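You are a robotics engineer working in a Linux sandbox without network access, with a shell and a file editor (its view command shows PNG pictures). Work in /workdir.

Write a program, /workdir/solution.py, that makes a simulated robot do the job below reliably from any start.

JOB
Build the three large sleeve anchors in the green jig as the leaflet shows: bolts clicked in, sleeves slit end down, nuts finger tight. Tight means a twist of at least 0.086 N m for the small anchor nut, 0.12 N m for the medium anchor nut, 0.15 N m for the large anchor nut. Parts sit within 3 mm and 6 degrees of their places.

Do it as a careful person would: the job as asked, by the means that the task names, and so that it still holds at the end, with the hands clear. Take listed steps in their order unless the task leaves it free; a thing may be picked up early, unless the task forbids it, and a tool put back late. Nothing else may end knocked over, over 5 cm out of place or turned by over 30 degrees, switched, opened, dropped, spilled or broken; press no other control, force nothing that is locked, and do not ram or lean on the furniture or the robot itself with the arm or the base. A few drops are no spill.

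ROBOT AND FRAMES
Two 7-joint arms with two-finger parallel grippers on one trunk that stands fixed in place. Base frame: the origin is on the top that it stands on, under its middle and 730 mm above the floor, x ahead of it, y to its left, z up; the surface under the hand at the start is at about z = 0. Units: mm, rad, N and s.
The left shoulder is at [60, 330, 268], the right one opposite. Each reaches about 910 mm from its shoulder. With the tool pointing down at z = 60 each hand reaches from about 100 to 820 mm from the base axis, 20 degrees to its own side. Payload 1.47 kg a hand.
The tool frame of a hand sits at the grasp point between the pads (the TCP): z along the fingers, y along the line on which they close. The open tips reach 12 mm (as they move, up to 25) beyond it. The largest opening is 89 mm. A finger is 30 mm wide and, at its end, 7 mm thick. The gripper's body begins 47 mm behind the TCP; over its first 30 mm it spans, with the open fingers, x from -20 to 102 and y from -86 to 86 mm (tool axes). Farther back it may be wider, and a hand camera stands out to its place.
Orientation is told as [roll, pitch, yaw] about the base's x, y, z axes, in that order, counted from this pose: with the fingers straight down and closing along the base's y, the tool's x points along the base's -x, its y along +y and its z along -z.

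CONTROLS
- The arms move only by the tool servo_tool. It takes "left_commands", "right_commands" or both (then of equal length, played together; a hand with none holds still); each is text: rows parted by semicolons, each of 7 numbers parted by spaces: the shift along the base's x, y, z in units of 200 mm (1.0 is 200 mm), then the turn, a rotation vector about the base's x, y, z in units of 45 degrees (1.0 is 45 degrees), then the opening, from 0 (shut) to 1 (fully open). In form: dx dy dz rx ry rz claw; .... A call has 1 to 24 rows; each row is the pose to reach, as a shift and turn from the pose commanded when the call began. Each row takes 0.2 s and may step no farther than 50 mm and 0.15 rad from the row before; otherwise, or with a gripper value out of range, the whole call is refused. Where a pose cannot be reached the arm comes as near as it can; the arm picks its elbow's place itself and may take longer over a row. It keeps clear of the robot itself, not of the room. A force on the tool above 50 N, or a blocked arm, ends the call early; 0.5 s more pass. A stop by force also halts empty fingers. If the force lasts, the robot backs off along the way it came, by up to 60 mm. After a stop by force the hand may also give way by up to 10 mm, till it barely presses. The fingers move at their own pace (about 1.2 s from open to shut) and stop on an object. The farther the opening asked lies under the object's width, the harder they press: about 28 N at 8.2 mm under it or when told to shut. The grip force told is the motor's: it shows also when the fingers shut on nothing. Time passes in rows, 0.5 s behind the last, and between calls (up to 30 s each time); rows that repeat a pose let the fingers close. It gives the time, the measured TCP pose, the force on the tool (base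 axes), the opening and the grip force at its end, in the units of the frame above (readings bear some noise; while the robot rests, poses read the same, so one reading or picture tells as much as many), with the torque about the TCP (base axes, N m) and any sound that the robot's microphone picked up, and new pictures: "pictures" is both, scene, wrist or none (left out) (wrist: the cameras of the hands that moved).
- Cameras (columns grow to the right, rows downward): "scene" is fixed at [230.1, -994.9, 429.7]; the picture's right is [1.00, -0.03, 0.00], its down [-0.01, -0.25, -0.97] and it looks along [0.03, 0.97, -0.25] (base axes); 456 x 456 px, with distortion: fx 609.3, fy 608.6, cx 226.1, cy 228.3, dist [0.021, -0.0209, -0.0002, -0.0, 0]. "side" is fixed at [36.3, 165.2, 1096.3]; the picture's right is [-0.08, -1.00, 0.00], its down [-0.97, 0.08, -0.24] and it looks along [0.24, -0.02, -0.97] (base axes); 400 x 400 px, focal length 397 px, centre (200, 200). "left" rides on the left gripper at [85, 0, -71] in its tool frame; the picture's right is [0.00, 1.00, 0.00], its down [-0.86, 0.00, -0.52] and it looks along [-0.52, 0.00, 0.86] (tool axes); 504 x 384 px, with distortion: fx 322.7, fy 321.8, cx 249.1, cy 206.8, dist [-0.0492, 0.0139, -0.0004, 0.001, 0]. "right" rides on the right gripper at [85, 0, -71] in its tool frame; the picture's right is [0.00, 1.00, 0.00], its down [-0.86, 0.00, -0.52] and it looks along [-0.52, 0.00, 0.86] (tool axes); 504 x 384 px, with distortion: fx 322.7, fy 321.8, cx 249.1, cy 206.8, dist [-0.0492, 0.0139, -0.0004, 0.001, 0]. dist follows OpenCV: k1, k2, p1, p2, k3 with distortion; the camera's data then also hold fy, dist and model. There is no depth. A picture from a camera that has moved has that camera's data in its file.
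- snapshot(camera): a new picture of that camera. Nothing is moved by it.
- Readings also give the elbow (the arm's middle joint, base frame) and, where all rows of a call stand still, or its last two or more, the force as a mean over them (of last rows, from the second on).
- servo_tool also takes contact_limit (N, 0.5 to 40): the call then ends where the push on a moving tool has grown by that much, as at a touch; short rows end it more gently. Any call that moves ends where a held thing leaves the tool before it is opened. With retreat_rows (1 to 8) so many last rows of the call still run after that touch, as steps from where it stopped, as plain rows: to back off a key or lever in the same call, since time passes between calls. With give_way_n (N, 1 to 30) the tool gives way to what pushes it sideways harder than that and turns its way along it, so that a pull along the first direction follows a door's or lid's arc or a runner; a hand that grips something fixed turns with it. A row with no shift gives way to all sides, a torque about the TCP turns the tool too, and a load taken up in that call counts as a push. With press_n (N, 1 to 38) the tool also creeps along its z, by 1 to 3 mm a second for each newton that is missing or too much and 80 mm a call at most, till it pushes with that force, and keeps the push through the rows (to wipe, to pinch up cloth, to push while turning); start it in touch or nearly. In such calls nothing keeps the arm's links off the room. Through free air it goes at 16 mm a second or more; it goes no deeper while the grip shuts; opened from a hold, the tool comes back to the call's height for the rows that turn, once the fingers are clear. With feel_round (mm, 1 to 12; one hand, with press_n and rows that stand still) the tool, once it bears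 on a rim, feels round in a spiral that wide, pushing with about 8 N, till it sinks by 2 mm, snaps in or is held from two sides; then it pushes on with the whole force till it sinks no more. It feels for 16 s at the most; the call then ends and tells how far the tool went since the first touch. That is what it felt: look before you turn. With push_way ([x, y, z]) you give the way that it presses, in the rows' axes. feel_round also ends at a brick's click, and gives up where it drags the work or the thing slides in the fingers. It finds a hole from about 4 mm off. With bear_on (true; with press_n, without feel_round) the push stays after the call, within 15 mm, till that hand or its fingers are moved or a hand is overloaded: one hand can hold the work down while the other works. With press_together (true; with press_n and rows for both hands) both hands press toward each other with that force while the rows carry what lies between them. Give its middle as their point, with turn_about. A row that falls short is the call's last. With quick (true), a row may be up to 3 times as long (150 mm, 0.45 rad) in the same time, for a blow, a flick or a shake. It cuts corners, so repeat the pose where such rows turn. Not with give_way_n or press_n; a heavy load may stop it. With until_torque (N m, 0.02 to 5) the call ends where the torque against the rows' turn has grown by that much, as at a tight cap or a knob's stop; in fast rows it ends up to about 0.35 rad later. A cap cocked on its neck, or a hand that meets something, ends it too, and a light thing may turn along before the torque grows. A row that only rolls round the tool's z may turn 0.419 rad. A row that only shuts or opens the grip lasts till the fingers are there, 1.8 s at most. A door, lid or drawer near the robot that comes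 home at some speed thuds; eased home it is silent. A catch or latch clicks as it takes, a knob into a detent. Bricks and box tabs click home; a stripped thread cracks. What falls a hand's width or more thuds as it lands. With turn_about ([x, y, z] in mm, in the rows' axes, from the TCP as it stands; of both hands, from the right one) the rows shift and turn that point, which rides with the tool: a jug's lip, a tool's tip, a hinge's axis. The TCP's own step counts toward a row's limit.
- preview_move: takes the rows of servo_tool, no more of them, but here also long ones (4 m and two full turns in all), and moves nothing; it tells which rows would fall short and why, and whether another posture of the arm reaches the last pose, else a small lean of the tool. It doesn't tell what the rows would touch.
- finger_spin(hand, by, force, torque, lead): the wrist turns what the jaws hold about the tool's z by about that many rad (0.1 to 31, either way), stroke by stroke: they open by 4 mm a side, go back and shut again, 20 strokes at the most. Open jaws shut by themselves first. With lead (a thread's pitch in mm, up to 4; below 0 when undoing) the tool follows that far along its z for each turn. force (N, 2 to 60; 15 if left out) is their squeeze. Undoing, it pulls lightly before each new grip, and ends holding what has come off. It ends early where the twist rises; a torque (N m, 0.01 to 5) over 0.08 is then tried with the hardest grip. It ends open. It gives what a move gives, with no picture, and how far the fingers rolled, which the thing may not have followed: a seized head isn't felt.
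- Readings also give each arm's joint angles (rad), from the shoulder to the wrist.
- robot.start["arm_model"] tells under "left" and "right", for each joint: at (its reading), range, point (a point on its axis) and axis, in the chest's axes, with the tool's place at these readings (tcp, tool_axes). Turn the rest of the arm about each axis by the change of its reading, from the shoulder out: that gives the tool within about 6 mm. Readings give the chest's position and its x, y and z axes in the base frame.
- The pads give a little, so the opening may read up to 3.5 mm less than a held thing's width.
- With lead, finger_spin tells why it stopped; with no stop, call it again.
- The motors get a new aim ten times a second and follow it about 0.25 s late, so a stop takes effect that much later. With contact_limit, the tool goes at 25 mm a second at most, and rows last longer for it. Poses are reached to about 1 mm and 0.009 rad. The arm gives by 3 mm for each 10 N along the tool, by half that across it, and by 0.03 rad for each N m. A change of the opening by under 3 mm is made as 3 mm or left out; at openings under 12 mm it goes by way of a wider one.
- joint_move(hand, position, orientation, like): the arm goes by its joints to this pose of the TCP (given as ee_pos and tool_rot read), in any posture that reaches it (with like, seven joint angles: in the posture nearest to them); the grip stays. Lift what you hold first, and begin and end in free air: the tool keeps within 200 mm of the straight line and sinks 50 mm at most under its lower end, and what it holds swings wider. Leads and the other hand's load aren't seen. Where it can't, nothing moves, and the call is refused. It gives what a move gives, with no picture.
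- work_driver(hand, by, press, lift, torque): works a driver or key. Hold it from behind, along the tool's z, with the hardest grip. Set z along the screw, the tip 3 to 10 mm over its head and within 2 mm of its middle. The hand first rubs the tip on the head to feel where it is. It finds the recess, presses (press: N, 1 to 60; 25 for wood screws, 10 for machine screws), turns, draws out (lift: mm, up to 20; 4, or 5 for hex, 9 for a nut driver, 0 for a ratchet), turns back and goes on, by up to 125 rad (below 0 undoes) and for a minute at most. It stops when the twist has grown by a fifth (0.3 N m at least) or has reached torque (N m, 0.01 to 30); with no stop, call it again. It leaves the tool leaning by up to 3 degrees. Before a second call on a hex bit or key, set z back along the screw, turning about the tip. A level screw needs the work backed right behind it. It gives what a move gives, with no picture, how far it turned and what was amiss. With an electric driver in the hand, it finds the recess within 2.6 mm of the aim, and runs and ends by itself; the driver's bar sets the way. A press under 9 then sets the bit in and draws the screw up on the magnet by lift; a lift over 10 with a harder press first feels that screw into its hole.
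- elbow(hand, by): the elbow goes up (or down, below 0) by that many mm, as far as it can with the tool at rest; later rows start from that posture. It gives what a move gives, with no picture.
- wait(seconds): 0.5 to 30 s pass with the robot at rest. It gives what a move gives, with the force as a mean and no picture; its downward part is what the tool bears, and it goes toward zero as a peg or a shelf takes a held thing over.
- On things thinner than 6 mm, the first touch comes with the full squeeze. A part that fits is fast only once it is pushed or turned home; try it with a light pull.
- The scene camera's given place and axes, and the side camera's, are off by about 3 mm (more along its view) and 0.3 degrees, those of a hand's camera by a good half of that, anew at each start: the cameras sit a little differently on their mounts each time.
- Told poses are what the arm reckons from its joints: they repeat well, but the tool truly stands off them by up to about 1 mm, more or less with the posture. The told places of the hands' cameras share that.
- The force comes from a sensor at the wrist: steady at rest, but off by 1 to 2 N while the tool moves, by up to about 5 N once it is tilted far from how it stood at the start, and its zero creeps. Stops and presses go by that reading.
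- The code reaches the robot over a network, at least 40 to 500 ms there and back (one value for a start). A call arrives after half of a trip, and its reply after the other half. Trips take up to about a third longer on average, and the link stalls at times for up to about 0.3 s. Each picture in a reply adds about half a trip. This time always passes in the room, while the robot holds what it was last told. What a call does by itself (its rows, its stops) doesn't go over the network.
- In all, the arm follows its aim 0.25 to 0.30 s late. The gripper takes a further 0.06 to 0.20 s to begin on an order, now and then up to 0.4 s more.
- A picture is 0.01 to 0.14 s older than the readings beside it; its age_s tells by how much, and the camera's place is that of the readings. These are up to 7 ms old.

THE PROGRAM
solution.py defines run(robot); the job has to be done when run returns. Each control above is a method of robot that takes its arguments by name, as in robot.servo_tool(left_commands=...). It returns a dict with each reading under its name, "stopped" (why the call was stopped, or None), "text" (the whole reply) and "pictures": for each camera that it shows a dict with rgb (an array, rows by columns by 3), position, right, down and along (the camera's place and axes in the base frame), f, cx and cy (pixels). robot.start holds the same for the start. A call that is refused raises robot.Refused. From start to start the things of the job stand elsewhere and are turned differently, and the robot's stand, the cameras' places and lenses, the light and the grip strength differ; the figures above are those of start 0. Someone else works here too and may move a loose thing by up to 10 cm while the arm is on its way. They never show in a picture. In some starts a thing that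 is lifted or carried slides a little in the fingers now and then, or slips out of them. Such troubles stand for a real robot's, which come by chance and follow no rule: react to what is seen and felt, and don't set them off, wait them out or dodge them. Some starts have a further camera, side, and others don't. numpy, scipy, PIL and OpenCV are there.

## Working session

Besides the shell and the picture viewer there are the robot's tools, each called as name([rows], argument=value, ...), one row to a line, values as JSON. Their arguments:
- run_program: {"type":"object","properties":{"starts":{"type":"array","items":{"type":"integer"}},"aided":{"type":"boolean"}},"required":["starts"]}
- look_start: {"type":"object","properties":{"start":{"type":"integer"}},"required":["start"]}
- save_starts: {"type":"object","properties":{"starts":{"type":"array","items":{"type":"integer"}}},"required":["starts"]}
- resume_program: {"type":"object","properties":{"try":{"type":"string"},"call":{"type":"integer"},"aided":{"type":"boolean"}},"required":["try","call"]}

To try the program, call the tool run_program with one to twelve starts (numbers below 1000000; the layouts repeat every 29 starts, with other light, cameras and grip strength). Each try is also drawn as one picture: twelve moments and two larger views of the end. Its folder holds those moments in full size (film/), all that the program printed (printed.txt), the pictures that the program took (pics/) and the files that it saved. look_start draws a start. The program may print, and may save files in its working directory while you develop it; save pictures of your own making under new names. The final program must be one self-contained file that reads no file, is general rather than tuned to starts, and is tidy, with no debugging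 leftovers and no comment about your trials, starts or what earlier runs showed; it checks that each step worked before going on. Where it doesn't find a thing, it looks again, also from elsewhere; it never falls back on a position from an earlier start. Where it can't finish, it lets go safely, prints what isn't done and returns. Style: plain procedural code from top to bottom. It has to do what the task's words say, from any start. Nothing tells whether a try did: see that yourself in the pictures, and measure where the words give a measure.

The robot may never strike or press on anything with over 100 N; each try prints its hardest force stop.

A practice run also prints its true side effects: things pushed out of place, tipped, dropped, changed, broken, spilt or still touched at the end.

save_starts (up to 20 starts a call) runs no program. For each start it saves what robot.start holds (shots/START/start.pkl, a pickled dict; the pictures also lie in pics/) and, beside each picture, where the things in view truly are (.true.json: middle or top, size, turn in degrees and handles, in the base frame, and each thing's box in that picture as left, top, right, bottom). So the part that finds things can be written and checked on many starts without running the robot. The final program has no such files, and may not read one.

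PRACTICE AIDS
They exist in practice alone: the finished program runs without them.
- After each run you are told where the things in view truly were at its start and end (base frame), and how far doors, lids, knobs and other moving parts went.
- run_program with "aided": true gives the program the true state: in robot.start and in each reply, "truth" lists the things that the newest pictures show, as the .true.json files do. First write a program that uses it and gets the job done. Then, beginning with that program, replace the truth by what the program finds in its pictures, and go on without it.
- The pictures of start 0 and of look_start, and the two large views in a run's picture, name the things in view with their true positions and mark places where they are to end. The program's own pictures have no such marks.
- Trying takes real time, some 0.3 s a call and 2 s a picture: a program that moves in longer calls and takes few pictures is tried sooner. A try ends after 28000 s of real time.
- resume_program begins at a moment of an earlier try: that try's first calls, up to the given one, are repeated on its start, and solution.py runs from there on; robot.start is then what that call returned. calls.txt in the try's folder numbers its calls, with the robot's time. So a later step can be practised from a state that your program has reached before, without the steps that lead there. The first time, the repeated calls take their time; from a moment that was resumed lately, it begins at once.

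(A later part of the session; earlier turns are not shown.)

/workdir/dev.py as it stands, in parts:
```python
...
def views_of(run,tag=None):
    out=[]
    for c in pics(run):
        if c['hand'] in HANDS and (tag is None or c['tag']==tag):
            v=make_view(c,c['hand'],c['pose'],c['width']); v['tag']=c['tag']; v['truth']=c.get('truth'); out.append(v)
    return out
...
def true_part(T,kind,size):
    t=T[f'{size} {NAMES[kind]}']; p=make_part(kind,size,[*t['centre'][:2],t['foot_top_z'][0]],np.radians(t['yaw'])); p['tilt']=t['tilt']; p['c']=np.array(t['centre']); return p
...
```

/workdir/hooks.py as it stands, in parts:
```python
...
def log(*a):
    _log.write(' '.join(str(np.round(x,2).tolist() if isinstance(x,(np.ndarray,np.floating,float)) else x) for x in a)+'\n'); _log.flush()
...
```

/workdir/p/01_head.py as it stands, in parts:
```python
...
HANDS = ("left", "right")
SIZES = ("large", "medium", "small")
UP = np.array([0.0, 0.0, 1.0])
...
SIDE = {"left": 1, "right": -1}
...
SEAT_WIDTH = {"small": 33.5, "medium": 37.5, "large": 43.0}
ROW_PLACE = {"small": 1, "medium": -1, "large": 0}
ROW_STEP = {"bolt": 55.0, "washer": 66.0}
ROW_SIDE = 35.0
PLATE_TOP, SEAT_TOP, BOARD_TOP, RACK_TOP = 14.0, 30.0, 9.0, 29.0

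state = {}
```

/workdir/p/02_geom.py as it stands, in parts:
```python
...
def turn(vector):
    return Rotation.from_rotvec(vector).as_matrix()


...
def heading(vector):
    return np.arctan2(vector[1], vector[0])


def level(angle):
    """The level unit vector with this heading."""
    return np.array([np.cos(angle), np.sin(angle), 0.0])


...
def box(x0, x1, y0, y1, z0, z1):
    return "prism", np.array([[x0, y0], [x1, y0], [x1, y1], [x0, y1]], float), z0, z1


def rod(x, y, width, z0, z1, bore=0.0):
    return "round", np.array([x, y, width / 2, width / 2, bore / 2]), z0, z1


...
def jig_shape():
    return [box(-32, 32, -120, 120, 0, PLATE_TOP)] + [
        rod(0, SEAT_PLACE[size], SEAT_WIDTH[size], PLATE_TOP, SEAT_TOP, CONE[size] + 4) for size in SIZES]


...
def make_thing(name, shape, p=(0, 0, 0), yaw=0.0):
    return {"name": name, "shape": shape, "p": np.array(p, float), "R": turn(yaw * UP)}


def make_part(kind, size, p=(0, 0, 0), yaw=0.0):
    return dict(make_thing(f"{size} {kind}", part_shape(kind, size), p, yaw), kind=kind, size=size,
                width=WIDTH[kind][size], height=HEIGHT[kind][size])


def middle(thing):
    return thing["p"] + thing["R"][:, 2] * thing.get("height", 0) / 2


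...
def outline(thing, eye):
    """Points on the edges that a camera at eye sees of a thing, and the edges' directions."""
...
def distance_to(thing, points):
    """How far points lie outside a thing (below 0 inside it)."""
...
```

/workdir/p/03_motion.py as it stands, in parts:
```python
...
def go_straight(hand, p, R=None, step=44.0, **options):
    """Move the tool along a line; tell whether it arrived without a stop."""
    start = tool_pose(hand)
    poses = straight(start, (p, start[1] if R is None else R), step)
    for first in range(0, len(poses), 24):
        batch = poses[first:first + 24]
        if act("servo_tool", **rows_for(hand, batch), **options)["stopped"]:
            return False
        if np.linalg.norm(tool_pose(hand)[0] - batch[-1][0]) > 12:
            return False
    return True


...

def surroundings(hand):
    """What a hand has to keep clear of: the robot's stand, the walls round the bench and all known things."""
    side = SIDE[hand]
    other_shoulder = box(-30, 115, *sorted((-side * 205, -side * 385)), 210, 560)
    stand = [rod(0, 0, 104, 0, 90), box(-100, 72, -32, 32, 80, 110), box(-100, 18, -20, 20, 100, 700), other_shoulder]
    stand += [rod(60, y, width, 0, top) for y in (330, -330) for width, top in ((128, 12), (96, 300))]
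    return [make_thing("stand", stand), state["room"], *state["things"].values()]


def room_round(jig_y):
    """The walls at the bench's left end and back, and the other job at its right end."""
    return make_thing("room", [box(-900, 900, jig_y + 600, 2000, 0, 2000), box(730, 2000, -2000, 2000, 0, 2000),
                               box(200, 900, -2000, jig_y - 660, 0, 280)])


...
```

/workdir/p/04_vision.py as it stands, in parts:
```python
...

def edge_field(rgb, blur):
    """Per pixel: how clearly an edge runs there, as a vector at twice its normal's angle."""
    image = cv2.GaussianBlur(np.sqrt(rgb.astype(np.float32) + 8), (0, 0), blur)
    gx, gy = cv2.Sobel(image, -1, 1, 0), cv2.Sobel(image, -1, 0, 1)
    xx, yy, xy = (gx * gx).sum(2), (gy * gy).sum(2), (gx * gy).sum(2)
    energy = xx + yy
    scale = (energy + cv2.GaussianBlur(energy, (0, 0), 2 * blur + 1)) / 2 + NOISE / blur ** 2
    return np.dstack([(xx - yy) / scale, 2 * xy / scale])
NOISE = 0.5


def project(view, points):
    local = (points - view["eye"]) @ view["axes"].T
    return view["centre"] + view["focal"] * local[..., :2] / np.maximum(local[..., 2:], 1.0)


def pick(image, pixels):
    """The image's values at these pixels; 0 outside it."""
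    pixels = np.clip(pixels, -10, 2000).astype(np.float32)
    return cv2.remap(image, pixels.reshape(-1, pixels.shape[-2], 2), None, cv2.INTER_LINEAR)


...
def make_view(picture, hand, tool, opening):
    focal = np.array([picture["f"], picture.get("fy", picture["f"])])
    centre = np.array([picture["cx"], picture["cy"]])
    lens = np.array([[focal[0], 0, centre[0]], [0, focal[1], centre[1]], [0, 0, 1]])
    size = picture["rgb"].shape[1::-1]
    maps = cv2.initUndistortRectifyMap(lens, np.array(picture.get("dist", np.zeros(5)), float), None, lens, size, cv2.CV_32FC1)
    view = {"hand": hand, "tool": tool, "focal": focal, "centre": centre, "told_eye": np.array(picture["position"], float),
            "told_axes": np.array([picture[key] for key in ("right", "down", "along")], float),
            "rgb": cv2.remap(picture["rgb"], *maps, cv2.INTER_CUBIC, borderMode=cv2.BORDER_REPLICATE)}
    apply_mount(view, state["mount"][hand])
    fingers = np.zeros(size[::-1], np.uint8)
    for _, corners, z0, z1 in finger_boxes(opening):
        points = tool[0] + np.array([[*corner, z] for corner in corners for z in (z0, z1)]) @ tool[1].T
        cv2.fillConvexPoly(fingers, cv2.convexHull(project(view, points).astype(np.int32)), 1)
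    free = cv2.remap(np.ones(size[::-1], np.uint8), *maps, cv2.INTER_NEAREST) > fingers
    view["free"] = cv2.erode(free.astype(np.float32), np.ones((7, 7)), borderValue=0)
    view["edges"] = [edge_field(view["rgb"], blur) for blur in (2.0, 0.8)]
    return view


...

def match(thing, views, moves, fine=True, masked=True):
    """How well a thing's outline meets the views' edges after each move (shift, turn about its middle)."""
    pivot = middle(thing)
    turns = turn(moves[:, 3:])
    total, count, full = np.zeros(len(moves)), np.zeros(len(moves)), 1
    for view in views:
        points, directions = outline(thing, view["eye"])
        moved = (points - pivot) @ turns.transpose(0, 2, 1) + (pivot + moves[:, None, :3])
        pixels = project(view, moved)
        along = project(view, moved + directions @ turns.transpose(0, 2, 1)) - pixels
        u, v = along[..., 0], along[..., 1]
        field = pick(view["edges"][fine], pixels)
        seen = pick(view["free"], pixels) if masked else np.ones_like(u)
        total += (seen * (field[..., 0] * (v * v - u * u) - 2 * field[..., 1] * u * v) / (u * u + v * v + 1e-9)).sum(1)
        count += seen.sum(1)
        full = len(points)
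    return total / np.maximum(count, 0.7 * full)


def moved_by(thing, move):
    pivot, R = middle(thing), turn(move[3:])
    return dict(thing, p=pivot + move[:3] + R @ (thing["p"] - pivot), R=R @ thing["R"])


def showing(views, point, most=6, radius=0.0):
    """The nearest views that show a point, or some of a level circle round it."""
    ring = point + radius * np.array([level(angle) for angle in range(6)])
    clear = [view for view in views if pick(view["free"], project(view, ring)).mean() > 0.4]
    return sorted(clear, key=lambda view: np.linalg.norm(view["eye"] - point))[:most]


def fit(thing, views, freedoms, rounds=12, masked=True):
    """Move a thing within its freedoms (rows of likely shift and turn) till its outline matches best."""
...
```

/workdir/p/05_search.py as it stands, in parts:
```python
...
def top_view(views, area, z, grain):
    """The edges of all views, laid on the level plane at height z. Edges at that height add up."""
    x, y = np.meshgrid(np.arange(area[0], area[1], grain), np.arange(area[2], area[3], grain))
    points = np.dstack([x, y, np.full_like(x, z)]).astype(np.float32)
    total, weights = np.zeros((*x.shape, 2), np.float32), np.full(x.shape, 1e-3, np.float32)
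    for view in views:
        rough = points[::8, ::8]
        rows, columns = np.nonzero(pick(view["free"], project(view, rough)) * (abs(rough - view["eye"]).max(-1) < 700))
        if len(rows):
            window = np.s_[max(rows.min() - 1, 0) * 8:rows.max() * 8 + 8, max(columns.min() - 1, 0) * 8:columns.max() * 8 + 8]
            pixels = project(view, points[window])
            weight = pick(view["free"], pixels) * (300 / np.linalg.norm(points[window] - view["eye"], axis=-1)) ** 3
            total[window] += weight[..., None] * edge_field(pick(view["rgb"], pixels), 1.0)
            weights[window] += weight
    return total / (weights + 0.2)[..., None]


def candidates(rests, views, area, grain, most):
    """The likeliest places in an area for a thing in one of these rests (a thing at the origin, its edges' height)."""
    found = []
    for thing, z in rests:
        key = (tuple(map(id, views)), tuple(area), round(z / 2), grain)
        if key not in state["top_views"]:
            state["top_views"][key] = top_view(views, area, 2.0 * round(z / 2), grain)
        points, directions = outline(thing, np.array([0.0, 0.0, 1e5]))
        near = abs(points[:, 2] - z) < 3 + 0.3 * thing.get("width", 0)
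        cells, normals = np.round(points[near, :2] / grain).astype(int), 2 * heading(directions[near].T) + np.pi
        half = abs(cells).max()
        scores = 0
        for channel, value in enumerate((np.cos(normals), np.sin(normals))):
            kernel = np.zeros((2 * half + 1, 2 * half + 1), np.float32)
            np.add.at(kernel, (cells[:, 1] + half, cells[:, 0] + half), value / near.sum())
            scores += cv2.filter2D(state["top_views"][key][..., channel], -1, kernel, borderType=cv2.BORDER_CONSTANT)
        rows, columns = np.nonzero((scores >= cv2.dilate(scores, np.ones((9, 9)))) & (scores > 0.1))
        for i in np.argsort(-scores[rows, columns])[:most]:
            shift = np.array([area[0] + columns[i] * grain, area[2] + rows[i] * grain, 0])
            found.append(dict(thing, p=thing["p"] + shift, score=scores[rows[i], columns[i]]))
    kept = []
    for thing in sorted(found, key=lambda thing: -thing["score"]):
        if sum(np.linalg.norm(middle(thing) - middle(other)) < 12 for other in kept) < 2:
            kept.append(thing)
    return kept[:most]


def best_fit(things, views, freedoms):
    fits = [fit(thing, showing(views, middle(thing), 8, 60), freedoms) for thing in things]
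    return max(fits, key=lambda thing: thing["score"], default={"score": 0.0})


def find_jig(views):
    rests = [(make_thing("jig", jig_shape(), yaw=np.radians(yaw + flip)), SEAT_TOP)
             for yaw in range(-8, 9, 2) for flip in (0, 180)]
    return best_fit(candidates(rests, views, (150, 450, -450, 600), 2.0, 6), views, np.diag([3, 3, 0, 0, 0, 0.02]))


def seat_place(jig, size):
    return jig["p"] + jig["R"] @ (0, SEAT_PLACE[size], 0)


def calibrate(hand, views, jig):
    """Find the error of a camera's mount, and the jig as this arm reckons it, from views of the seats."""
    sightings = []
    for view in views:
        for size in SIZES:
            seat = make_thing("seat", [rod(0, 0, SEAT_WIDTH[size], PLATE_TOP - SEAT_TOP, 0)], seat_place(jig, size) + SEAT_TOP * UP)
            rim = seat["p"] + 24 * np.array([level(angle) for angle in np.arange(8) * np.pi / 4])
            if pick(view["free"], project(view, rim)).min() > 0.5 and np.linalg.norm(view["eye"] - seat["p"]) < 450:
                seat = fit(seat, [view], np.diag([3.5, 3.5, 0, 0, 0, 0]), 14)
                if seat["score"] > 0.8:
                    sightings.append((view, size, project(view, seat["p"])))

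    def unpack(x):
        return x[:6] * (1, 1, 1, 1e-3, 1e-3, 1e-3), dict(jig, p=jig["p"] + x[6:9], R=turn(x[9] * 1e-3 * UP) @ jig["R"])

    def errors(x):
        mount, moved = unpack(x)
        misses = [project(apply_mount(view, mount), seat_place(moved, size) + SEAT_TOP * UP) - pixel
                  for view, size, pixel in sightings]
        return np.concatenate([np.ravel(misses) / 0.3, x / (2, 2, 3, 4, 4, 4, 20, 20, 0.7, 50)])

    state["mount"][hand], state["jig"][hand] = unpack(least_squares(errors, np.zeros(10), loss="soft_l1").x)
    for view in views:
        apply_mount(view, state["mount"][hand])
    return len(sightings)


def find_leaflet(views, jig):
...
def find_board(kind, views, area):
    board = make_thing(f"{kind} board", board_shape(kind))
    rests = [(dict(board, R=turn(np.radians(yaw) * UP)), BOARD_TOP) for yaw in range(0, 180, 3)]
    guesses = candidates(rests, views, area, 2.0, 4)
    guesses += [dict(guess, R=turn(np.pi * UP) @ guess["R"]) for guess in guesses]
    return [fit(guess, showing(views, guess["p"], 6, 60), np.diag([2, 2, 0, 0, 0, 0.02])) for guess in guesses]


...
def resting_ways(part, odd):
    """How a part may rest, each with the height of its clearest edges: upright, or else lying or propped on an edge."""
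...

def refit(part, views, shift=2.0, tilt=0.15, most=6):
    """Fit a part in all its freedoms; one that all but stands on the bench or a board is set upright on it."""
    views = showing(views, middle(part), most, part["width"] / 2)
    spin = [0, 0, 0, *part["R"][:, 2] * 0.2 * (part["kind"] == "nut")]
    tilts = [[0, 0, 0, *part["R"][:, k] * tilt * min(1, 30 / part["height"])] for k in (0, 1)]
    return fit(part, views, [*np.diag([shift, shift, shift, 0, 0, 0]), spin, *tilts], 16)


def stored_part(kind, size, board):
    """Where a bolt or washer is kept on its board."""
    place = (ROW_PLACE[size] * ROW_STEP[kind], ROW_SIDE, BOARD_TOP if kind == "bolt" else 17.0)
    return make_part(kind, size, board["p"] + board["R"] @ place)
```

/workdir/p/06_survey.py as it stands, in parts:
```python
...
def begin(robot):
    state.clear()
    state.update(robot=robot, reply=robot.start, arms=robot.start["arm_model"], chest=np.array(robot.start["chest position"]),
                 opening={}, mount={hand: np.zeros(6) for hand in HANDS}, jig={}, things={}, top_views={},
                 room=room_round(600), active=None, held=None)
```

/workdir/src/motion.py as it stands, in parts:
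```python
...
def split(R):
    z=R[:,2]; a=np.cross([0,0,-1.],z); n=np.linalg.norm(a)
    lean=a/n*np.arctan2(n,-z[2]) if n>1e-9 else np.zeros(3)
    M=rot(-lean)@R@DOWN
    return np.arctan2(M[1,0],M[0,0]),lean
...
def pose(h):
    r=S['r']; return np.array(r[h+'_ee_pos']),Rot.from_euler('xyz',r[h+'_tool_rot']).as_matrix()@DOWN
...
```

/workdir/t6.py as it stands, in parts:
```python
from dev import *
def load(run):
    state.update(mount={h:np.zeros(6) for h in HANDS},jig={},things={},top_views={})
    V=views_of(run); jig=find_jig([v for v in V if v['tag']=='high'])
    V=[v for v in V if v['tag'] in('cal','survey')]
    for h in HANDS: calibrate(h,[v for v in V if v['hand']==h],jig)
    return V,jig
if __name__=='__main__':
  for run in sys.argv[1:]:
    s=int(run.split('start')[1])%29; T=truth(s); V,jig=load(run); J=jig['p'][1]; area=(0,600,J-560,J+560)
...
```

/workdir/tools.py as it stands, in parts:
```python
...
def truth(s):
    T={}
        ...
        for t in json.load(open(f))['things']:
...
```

View /workdir/v/a.png

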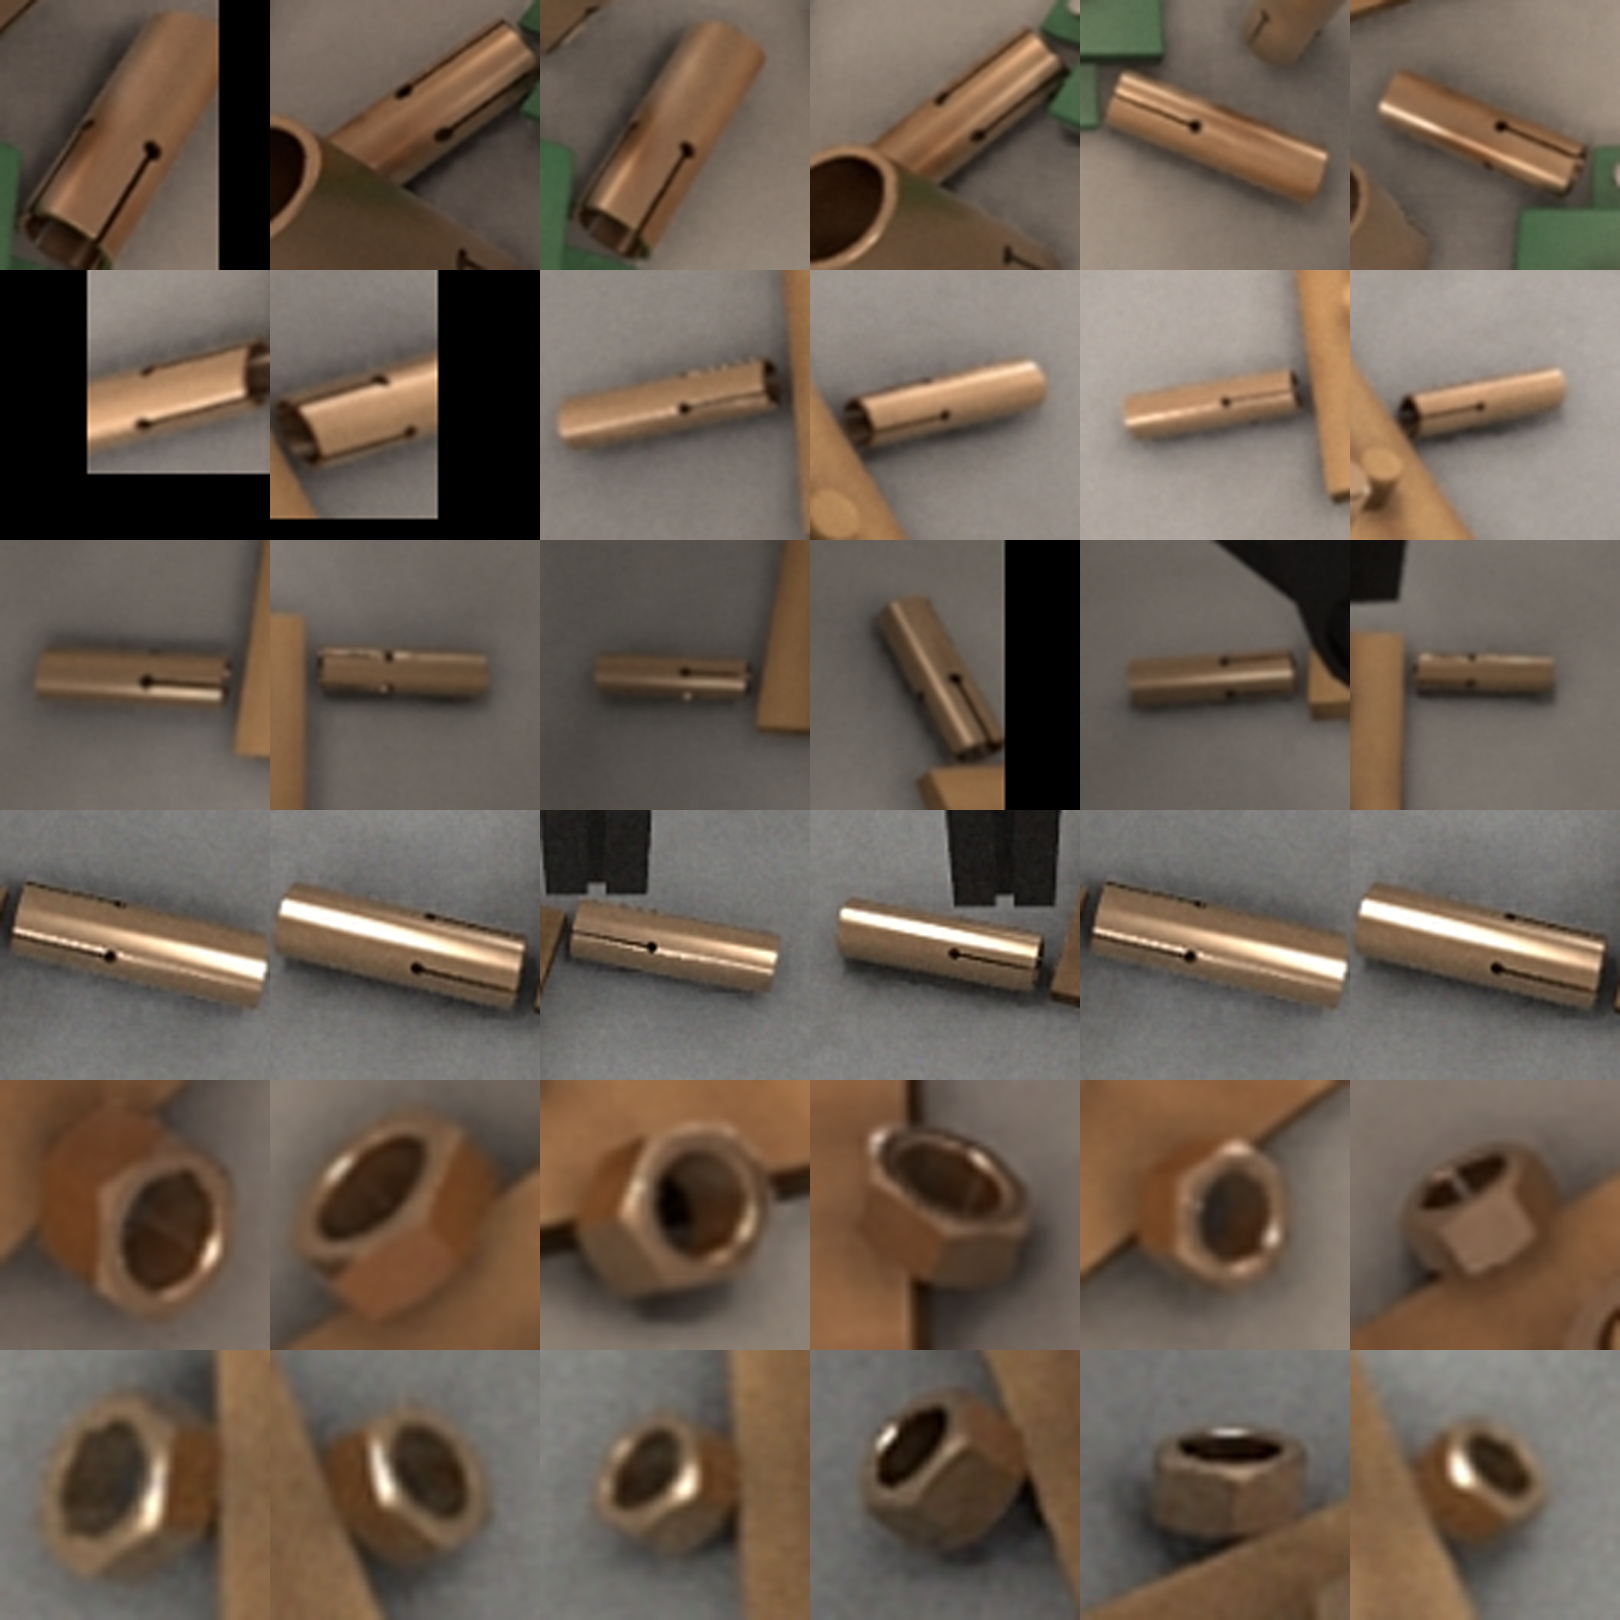

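```bash
cd /workdir/p && python3 - <<'EOF'
s=open('04_vision.py').read()
a=s.index('def edge_field'); b=s.index('def project')
s=s[:a]+'''def edge_field(rgb, blur):
    """Per pixel: how clearly an edge of brightness or colour runs there, as a vector at twice its normal's angle."""
    red, green, blue = cv2.split(np.log(rgb.astype(np.float32) + 20))
    image = cv2.GaussianBlur(cv2.merge([(red + green + blue) / 3, CW * (red - blue), CW * (green - (red + blue) / 2)]), (0, 0), blur)
    gx, gy = cv2.Sobel(image, -1, 1, 0), cv2.Sobel(image, -1, 0, 1)
    xx, yy, xy = (cv2.transform(a * b, np.ones((1, 3))) for a, b in ((gx, gx), (gy, gy), (gx, gy)))
    energy = xx + yy
    scale = (energy + cv2.GaussianBlur(energy, (0, 0), 2 * blur + 1)) / 2 + NOISE / blur ** 2
    return np.dstack([(xx - yy) / scale, 2 * xy / scale])
import os
NOISE = float(os.environ.get('NOISE',0.008)); CW=float(os.environ.get('CW',2))


'''+s[b:]
s=s.replace('''def match(''','''def without(view, things):
    """The view with the edges of these known things rubbed out."""
    rest = np.ones_like(view["free"])
    for thing in things:
        for solid in thing["shape"]:
            points, directions = outline(dict(thing, shape=[solid]), view["eye"])
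            if len(points) == 0 or ((points - view["eye"]) @ view["axes"][2]).min() < 20:
                continue
            if "kind" in thing or solid[0] == "round":
                cv2.fillConvexPoly(rest, cv2.convexHull(project(view, points).astype(np.int32)), 0)
            else:
                ends = project(view, np.stack([points - 5 * directions, points + 5 * directions], 1))
                cv2.polylines(rest, list(np.round(ends).astype(np.int32)), False, 0)
    rest = cv2.erode(rest, np.ones((4, 4)))
    return dict(view, rest=rest, edges=[field * rest[..., None] for field in view["edges"]])


def match(''')
s=s.replace('''    view["edges"] = [edge''','''    view["rest"] = np.ones_like(view["free"])
    view["edges"] = [edge''')
open('04_vision.py','w').write(s)
s=open('05_search.py').read()
s=s.replace('''            total[window] += weight[..., None] * edge_field''','''            total[window] += (weight * pick(view["rest"], pixels))[..., None] * edge_field''')
s=s.replace('''def candidates(rests, views, area, grain, most):''','''def candidates(rests, views, area, grain, most, planes):''')
s=s.replace('''        key = (tuple(map(id, views)), tuple(area), round(z / 2), grain)
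        if key not in state["top_views"]:
            state["top_views"][key] = top_view(views, area, 2.0 * round(z / 2), grain)
''','''        key = 2.0 * round(z / 2)
        if key not in planes:
            planes[key] = top_view(views, area, key, grain)
''').replace('state["top_views"][key]','planes[key]')
s=s.replace("2.0, 6)","2.0, 6, {})").replace("2.0, 4)","2.0, 4, {})")
a=s.index('def refit'); 
s=s[:a]+'''def stored_part(kind, size, board):
    """Where a bolt or washer is kept on its board."""
    place = (ROW_PLACE[size] * ROW_STEP[kind], ROW_SIDE, BOARD_TOP if kind == "bolt" else 17.0)
    return dict(make_part(kind, size, board["p"] + board["R"] @ place), hidden_below=25.0 if kind == "bolt" else -1.0)


def fit_upright(part, views, shift=2.0):
    views = showing(views, middle(part), 6, part["width"] / 2)
    return fit(part, views, np.diag([shift, shift, 0.3, 0, 0, 0.2 * (part["kind"] == "nut")]))


def fit_freely(part, views, shift=2.0, tilt=0.15):
    views = showing(views, middle(part), 6, part["width"] / 2)
    spin = [0, 0, 0, *part["R"][:, 2] * 0.2 * (part["kind"] == "nut")]
    tilts = [[0, 0, 0, *part["R"][:, k] * tilt * min(1, 30 / part["height"])] for k in (0, 1)]
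    return fit(part, views, [*np.diag([shift, shift, shift, 0, 0, 0]), spin, *tilts], 16)


def fit_thoroughly(part, views):
    """Fit a part that rests in some odd way, from several first guesses round its pose."""
    guesses = [part]
    for k in (0, 1):
        for sign in (-1, 1):
            guesses.append(moved_by(part, np.append(np.zeros(3), sign * part["R"][:, k] * min(0.35, 12 / part["height"]))))
    if part["kind"] == "nut":
        guesses += [moved_by(guess, np.append(np.zeros(3), guess["R"][:, 2] * np.pi / 6)) for guess in guesses]
    if part["kind"] == "bolt":
        guesses += [moved_by(guess, np.append(np.zeros(3), guess["R"][:, 0] * np.pi)) for guess in guesses]
    best = max((fit_freely(guess, views, 3.0) for guess in guesses), key=lambda guess: guess["score"])
    return fit_freely(best, views, 1.0, 0.07)


def could_be_there(part, others):
    """A part cannot share its place with another thing, nor lie under the leaflet."""
    core = part["p"] + np.outer(np.linspace(0.3, 0.9, 5), part["R"][:, 2] * part["height"])
    for other in others:
        if other["name"] == "leaflet":
            u, _, out = (core.mean(0) - other["p"]) @ other["R"]
            if abs(u) < 210 and out < 0:
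                return False
        elif "hidden_below" not in part or "board" not in other["name"]:
            if distance_to(other, core).min() < (0.3 * part["width"] if "kind" in other else -1):
                return False
    return core[:, 2].min() > -2


def accept(fits, least):
    """Take the best fits as found, each part and each place once."""
    things = state["things"]
    for part in sorted(fits, key=lambda part: least[part["kind"]] - part["score"]):
        if part["name"] not in things and part["score"] > least[part["kind"]] and could_be_there(part, [stand(), *things.values()]):
            things[part["name"]] = part


def take_stock(views):
    """Find the boards and all parts that are not built in yet."""
    things, jig_y = state["things"], state["things"]["jig"]["p"][1]
    area = (-80, 640, jig_y - 600, jig_y + 600)
    for kind, least in (("bolt", 0.5), ("washer", 0.72)):
        board = max(find_board(kind, views, area), key=lambda board: board["score"], default={"score": 0.0})
        if board["score"] > least:
            things[board["name"]] = board
    loose = [make_part(kind, size) for kind in KINDS for size in SIZES if f"{size} {kind}" not in state["built"]]
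    for part in loose:
        things.pop(part["name"], None)
    accept([fit_upright(stored_part(part["kind"], part["size"], things[part["kind"] + " board"]), views, 1.0)
            for part in loose if part["kind"] + " board" in things], {"bolt": 0.35, "washer": 0.6})
    for odd, least in ((False, SURE), (True, LIKELY)):
        unexplained, planes, fits = [without(view, things.values()) for view in views], {}, []
        for part in loose:
            if part["name"] not in things:
                ways = resting_ways(part, False) + (resting_ways(part, True) if odd else [])
                guesses = [guess for rests in ways for guess in candidates(rests, unexplained, area, 1.5, 4, planes)]
                tried = [(fit_freely if odd else fit_upright)(guess, unexplained) for guess in guesses]
                tried = sorted((guess for guess in tried if could_be_there(guess, [stand(), *things.values()])), key=lambda guess: -guess["score"])
                fits += [fit_thoroughly(guess, unexplained) for guess in tried[:3]] if odd else tried
        state.setdefault('fits',[]).extend(fits)
        accept(fits, least)


'''
open('05_search.py','w').write(s)
s=open('03_motion.py').read()
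a=s.index('def surroundings'); b=s.index('def room_round')
s=s[:a]+'''def stand():
    """The robot's mast and the feet of its arms."""
    mast = [rod(0, 0, 104, 0, 90), box(-100, 72, -32, 32, 80, 110), box(-100, 18, -20, 20, 100, 700)]
    return make_thing("stand", mast + [rod(60, y, width, 0, top) for y in (330, -330) for width, top in ((128, 12), (96, 300))])


def surroundings(hand):
    """What a hand has to keep clear of: the robot itself, the room and all known things."""
    other_shoulder = make_thing("shoulder", [box(-30, 115, *sorted((-SIDE[hand] * 205, -SIDE[hand] * 385)), 210, 560)])
    return [stand(), other_shoulder, state["room"], *state["things"].values()]


'''+s[b:]
open('03_motion.py','w').write(s)
s=open('01_head.py').read()
s=s.replace('''SIZES = (''','''KINDS = ("bolt", "sleeve", "washer", "nut")
SIZES = (''').replace('''
state = {}''','''SURE = {"bolt": 0.55, "sleeve": 0.6, "washer": 0.75, "nut": 0.68}
LIKELY = {"bolt": 0.35, "sleeve": 0.35, "washer": 0.45, "nut": 0.4}

state = {}''')
open('01_head.py','w').write(s)
s=open('06_survey.py').read()
s=s.replace("top_views={},","built=set(),")
open('06_survey.py','w').write(s)
EOF
cd .. && cat > t7.py <<'EOF'
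from t6 import *
for run in sys.argv[1:]:
    s=int(run.split('start')[1])%29; T=truth(s); V,jig=load(run); J=jig['p'][1]; t=time.time()
    state['things']={'jig':jig,'leaflet':find_leaflet(V,jig)}; state['built']=set(); state['fits']=[]
    take_stock(V); txt='%d (%ds) B %.2f %.2f'%(s,time.time()-t,*[state['things'].get(k+' board',{'score':0})['score'] for k in('bolt','washer')])
    for kind in KINDS:
        txt+=' '+kind[0].upper()
        for size in SIZES:
            tp=true_part(T,kind,size); f=state['things'].get(tp['name'])
            bad=max([g['score'] for g in state['fits'] if g['name']==tp['name'] and np.linalg.norm(middle(g)-tp['c'])>6]+[0])
            if f is None: txt+=' MISS(t%d)'%tp['tilt']; continue
            e=np.linalg.norm(middle(f)-tp['c']); tl=np.degrees(np.arccos(abs(f['R'][2,2])))
            txt+=' %.2f'%f['score']+('/%.2f'%bad if bad>0.45 else '')+('[e%.1f t%.0f/%d]'%(e,tl,tp['tilt']) if e>2.5 or tp['tilt'] or tl>1 else '')
    print(txt,flush=True)
EOF
for cw in 1 2.5; do echo CW $cw; CW=$cw python3 t7.py runs/013_start{2,13,8,28} > /tmp/o1 & CW=$cw python3 t7.py runs/013_start{20,15,19,12} > /tmp/o2; wait; cat /tmp/o1 /tmp/o2; done
```

```text
CW 1
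2 (52s) B 0.66 0.00 B 0.63 0.69 0.56 S 0.65 0.65/0.65[e1008.1 t0/0] 0.90 W 0.99/0.99[e298.9 t2/0] MISS(t0) 0.64/0.64[e152.7 t8/0] N 0.71/0.53 MISS(t26) MISS(t0)
13 (51s) B 0.64 0.00 B 0.59 0.69 0.50 S 0.60/0.60[e13.7 t88/90] 0.65/0.65[e1058.3 t0/0] 0.85 W 1.02/1.02[e330.4 t1/0] MISS(t0) MISS(t0) N 0.90/0.90[e8.7 t0/0] 0.69/0.69[e449.5 t0/24] 0.69/0.45[e5.7 t1/0]
8 (36s) B 0.70 1.00 B 0.69 0.72 0.63 S 0.92 0.78/0.59[e0.5 t89/90] 0.98 W 1.00 0.96 1.16 N 0.94/0.58 MISS(t35) 0.90/0.49
28 (27s) B 0.66 1.10 B 0.63 0.68 0.48 S 1.01 0.89/0.74 0.82/0.62 W 1.18 1.10 1.02 N 0.85/0.53[e0.4 t22/20] 0.92/0.58 0.94/0.62
20 (29s) B 0.70 1.06 B 0.51 0.63 0.59 S 0.97 0.79/0.51 0.95 W 1.08 0.92 1.00 N 0.99/0.55 0.76/0.53[e1.2 t29/28] 0.93/0.46
15 (28s) B 0.69 1.14 B 0.72 0.71 0.58 S 0.92/0.50 0.82/0.74[e0.7 t89/90] 0.88/0.54 W 1.16 1.23 1.07 N 0.95/0.57 0.93/0.57 1.03/0.75
19 (26s) B 0.68 1.05 B 0.66 0.66 0.65 S 0.95/0.54 0.91/0.66 0.60/0.75[e2.1 t87/90] W 1.09 0.90 1.10 N 0.86/0.57 0.95/0.54 0.89/0.62
12 (28s) B 0.66 1.00 B 0.70 0.67 0.59 S 0.98 0.93/0.64 0.80/0.88 W 1.05 0.96 1.22 N 0.70/0.50[e1.7 t29/29] 1.01/0.62 1.03/0.71
CW 2.5
2 (45s) B 0.67 0.00 B 0.66 0.69 0.59 S 0.77/0.52 0.65/0.65[e1010.7 t0/0] 0.95 W 0.86/0.86[e299.2 t3/0] 0.63/0.67[e319.5 t14/0] 0.58/0.68[e348.1 t3/0] N 0.76/0.56 0.48/0.57[e111.8 t14/26] 0.77/0.77[e9.5 t0/0]
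13 (63s) B 0.62 0.00 B 0.64 0.69 0.54 S 1.00/0.47[e1.3 t90/90] 0.67/0.67[e1059.5 t0/0] 0.91 W 0.89/0.89[e330.6 t4/0] MISS(t0) MISS(t0) N 0.98/0.98[e9.1 t0/0] MISS(t24) 0.70/0.70[e6.7 t0/0]
8 (38s) B 0.71 1.03 B 0.72 0.76 0.66 S 1.04 0.87/0.63[e0.4 t89/90] 1.04 W 1.08 1.04 1.19 N 0.98/0.63 0.73/0.66[e0.5 t36/35] 0.93/0.51
28 (27s) B 0.65 1.14 B 0.62 0.74 0.53 S 1.06 1.00/0.79 0.93/0.66 W 1.21 1.13 1.09 N 0.89/0.54[e0.7 t21/20] 0.94/0.56 1.01/0.65
20 (63s) B 0.59 0.00 B 0.65 0.58 0.62 S 0.55/0.58[e3.4 t1/0] 0.76 0.50[e4.3 t12/0] W 0.70/0.70[e12.8 t14/0] 0.65/0.65[e65.7 t14/0] 0.68/0.68[e12.2 t31/0] N MISS(t0) MISS(t28) MISS(t0)
15 (28s) B 0.69 1.17 B 0.76 0.78 0.67 S 1.01/0.60 0.91/0.78[e0.6 t90/90] 0.94/0.64 W 1.20 1.25 1.12 N 0.97/0.61 0.96/0.63 1.06/0.74
19 (26s) B 0.72 1.13 B 0.68 0.70 0.68 S 1.04/0.56 1.00/0.70 0.77/0.79[e1.5 t89/90] W 1.20 1.07 1.21 N 0.93/0.58 1.04/0.60 0.92/0.66
12 (30s) B 0.68 1.03 B 0.77 0.73 0.68 S 1.07/0.49 1.02/0.68 0.89/0.92 W 1.10 1.01 1.25 N 0.76/0.53[e1.8 t28/29] 1.07/0.63 1.08/0.70/workdir/t7.py:12: RuntimeWarning: invalid value encountered in arccos
  e=np.linalg.norm(middle(f)-tp['c']); tl=np.degrees(np.arccos(abs(f['R'][2,2])))
/workdir/t7.py:12: RuntimeWarning: invalid value encountered in arccos
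  e=np.linalg.norm(middle(f)-tp['c']); tl=np.degrees(np.arccos(abs(f['R'][2,2])))
```

```bash
cd /workdir && cat > t9.py <<'EOF'
from dev import *
for run in sys.argv[1:]:
    state.update(mount={h:np.zeros(6) for h in HANDS},jig={},things={})
    V=views_of(run); H=[v for v in V if v['tag']=='high']
    rests = [(make_thing("jig", jig_shape(), yaw=np.radians(yaw + flip)), SEAT_TOP) for yaw in range(-8, 9, 2) for flip in (0, 180)]
    C=candidates(rests, H, (150, 450, -450, 600), 2.0, 6, {})
    print(run,[(np.round(c['p'][:2]).tolist(),round(heading(c['R'][:,0]),2),round(float(c['score']),2)) for c in C[:3]])
    jig=find_jig(H); print('  ',jig['p'],heading(jig['R'][:,0]),jig['score'])
    for h in HANDS: print('  ',calibrate(h,[v for v in V if v['hand']==h and v['tag']!='high'],jig),np.round(state['mount'][h]*[1,1,1,1e3,1e3,1e3],1),np.round(state['jig'][h]['p'],1))
EOF
CW=2.5 python3 t9.py runs/013_start{2,13,20} | sed 's/np.float64//g'
```

```text
runs/013_start2 [([274.0, -292.0], (3.11), 0.26), ([270.0, -292.0], (3.14), 0.26), ([270.0, -376.0], (0.14), 0.25)]
   [ 270.12599005 -376.36544141    0.        ] 0.1318142763096066 0.39916764325091253
   0 [0. 0. 0. 0. 0. 0.] [ 270.1 -376.4    0. ]
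   3 [ -0.    2.4 -12.6   4.5  -1.1   1.4] [ 2.679e+02 -3.765e+02 -2.000e-01]
runs/013_start13 [([392.0, -312.0], (3.14), 0.27), ([390.0, -312.0], (-3.11), 0.25), ([392.0, -396.0], (0.0), 0.23)]
   [ 392.90408187 -397.20345552    0.        ] -0.04620516152165124 0.3730687579296786
   0 [0. 0. 0. 0. 0. 0.] [ 392.9 -397.2    0. ]
   4 [-0.7  4.7 -7.   7.6 -1.   0.9] [ 3.936e+02 -3.944e+02 -3.000e-01]
runs/013_start20 [([292.0, 20.0], (3.14), 0.46), ([292.0, 20.0], (-3.11), 0.45), ([290.0, 108.0], (0.0), 0.37)]
   [292.40310853  22.45215822   0.        ] -3.137342165962199 0.6909942523381073
   9 [-0.4  0.2 -9.9  1.1  0.5 -0.6] [ 2.897e+02  1.980e+01 -1.000e-01]
   6 [ -2.   -2.1  16.5  -3.  -12.3  -3.1] [2.903e+02 2.000e+01 2.000e-01]
```

```bash
cd /workdir/p && python3 - <<'EOF'
s=open('04_vision.py').read()
s=s.replace('''    rest = cv2.erode(rest, np.ones((4, 4)))
    return dict(view, rest=rest, edges=[field * rest[..., None] for field in view["edges"]])
''','''    return only(view, cv2.erode(rest, np.ones((4, 4))))
''').replace('''def without(''','''def only(view, rest):
    """The view with its edges rubbed out where rest is 0."""
    return dict(view, rest=rest, edges=[field * rest[..., None] for field in view["edges"]])


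def near_green(view):
    red, green, blue = cv2.split(cv2.blur(view["rgb"], (3, 3)) / np.median(view["rgb"], (0, 1)))
    plate = cv2.erode((green > 1.25 * red) * (green > 1.1 * blue) * np.float32(1), np.ones((2, 2)))
    return only(view, cv2.dilate(cv2.morphologyEx(plate, cv2.MORPH_CLOSE, np.ones((45, 45))), np.ones((11, 11))))


def without(''').replace("os.environ.get('CW',2)","os.environ.get('CW',2.5)")
open('04_vision.py','w').write(s)
s=open('05_search.py').read()
a=s.index('def best_fit'); b=s.index('def seat_place')
s=s[:a]+'''def find_jig(views):
    views = [near_green(view) for view in views]
    rests = [(make_thing("jig", jig_shape(), yaw=np.radians(yaw)), SEAT_TOP) for yaw in range(-8, 9, 2)]
    guesses = candidates(rests, views, (150, 450, -450, 600), 2.0, 6, {})
    guesses += [dict(guess, R=turn(np.pi * UP) @ guess["R"]) for guess in guesses]
    fits = [fit(guess, views, np.diag([3, 3, 0, 0, 0, 0.02])) for guess in guesses]
    return max(fits, key=lambda jig: jig["score"], default={"score": 0.0})


'''+s[b:]
a=s.index('    sightings = []'); b=s.index('    def unpack')
s=s[:a]+'''    sightings = max((seat_sightings(views, way) for way in (jig, dict(jig, R=turn(np.pi * UP) @ jig["R"]))), key=len)
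    if len(sightings) < 4:
        return False
    jig = sightings[0][0]

'''+s[b:]
s=s.replace("for view, size, pixel in sightings]","for _, view, size, pixel in sightings]").replace("    return len(sightings)\n","    return True\n")
s=s.replace('''def calibrate(''','''def seat_sightings(views, jig):
    """Where in each view the seats show, if the jig lies about as given."""
    sightings = []
    for view in views:
        for size in SIZES:
            shape = [rod(0, 0, SEAT_WIDTH[size], PLATE_TOP - SEAT_TOP, 0)]
            seat = make_thing("seat", shape, seat_place(jig, size) + SEAT_TOP * UP)
            rim = seat["p"] + 24 * np.array([level(angle) for angle in np.arange(8) * np.pi / 4])
            if pick(view["free"], project(view, rim)).min() > 0.5 and np.linalg.norm(view["eye"] - seat["p"]) < 450:
                seat = fit(best_shift(seat, [view], 12), [view], np.diag([1, 1, 0, 0, 0, 0]))
                if seat["score"] > 0.95:
                    sightings.append((jig, view, size, project(view, seat["p"])))
    return sightings


def calibrate(''')
open('05_search.py','w').write(s)
s=open('04_vision.py').read()
s=s.replace('''def showing(''','''def best_shift(thing, views, reach):
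    """The thing at the best of all places within this reach on the level."""
    steps = np.arange(-reach, reach + 0.1, 1.0)
    moves = np.array([[x, y, 0, 0, 0, 0] for x in steps for y in steps])
    return moved_by(thing, moves[match(thing, views, moves).argmax()])


def showing(''')
open('04_vision.py','w').write(s)
EOF
cd .. && cat > t9.py <<'EOF'
from dev import *
for run in sys.argv[1:]:
    state.update(mount={h:np.zeros(6) for h in HANDS},jig={},things={})
    V=views_of(run); H=[v for v in V if v['tag']=='high']
    jig=find_jig(H); print(run,np.round(jig['p']),round(heading(jig['R'][:,0]),2),round(jig['score'],2))
    for h in HANDS:
        vs=[v for v in V if v['hand']==h and v['tag']!='high']
        print('  ',[len(seat_sightings(vs,w)) for w in (jig, dict(jig, R=turn(np.pi * UP) @ jig["R"]))],calibrate(h,vs,jig),np.round(state['mount'][h]*[1,1,1,1e3,1e3,1e3],1),np.round(state['jig'][h]['p'],1))
EOF
python3 t9.py runs/013_start* | sed 's/np.float64//g'
```

```text
runs/013_start12 [289.  19.   0.] 0.01 0.66
   [14, 6] True [ 1.4  1.2  3.   3.8 -2.8 -0.5] [289.7  19.5   0. ]
   [10, 5] True [ 0.5  0.7 -2.9  2.8 -1.3 -1.4] [ 2.901e+02  1.980e+01 -2.000e-01]
runs/013_start13 [289. -87.   0.] 0.01 0.67
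   [10, 4] True [-1.1 -0.7 -1.1  3.1 -2.4 -0.9] [289.9 -80.8  -0. ]
   [14, 6] True [-0.4  2.5  1.6  1.5 -0.9  1.2] [290.1 -80.   -0. ]
runs/013_start15 [288. 322.   0.] -0.01 0.83
   [20, 7] True [ 2.5 -0.8  1.4  3.4 -0.2 -0.5] [2.900e+02 3.204e+02 1.000e-01]
   [7, 2] True [-0.5 -0.2  0.5 -2.6  0.4 -0.1] [289.3 321.    0. ]
runs/013_start19 [291.  19.   0.] 0.0 0.73
   [14, 6] True [-0.6  0.6  0.3  5.9 -2.9 -0.4] [290.3  19.6  -0. ]
   [10, 5] True [ 0.   1.4  0.1 -0.1 -1.8 -1.8] [ 2.906e+02  2.010e+01 -1.000e-01]
runs/013_start2 [290. -82.   0.] 0.02 0.65
   [10, 4] True [-0.6  0.2  0.5 -0.1 -0.4 -0.5] [290.1 -80.2   0. ]
   [14, 6] True [-0.1 -0.9  1.5 -1.6 -2.9 -0. ] [ 2.90e+02 -7.91e+01  1.00e-01]
runs/013_start20 [292.  17.   0.] 0.0 0.78
   [14, 6] True [-0.6 -0.7 -2.6  0.3  0.3 -1.5] [ 2.898e+02  1.970e+01 -1.000e-01]
   [10, 5] True [ 0.4 -0.1  0.1 -0.7 -1.2  1. ] [290.1  19.7   0. ]
runs/013_start28 [291. -29.   0.] 0.0 0.66
   [10, 4] True [-0.4  2.1  1.   3.8 -0.7  1.5] [ 2.899e+02 -3.000e+01 -1.000e-01]
   [14, 6] True [ 1.9  0.8  0.8  4.8 -1.5  0.8] [289.3 -30.4   0. ]
runs/013_start8 [290. 221.   0.] -0.0 0.82
   [16, 7] True [-0.7  0.7  0.1  0.5 -0.5 -1.4] [289.5 219.7  -0. ]
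   [9, 4] True [ 1.9 -0.8 -0.9 -3.8 -1.9 -0.5] [290.1 219.6  -0. ]
```

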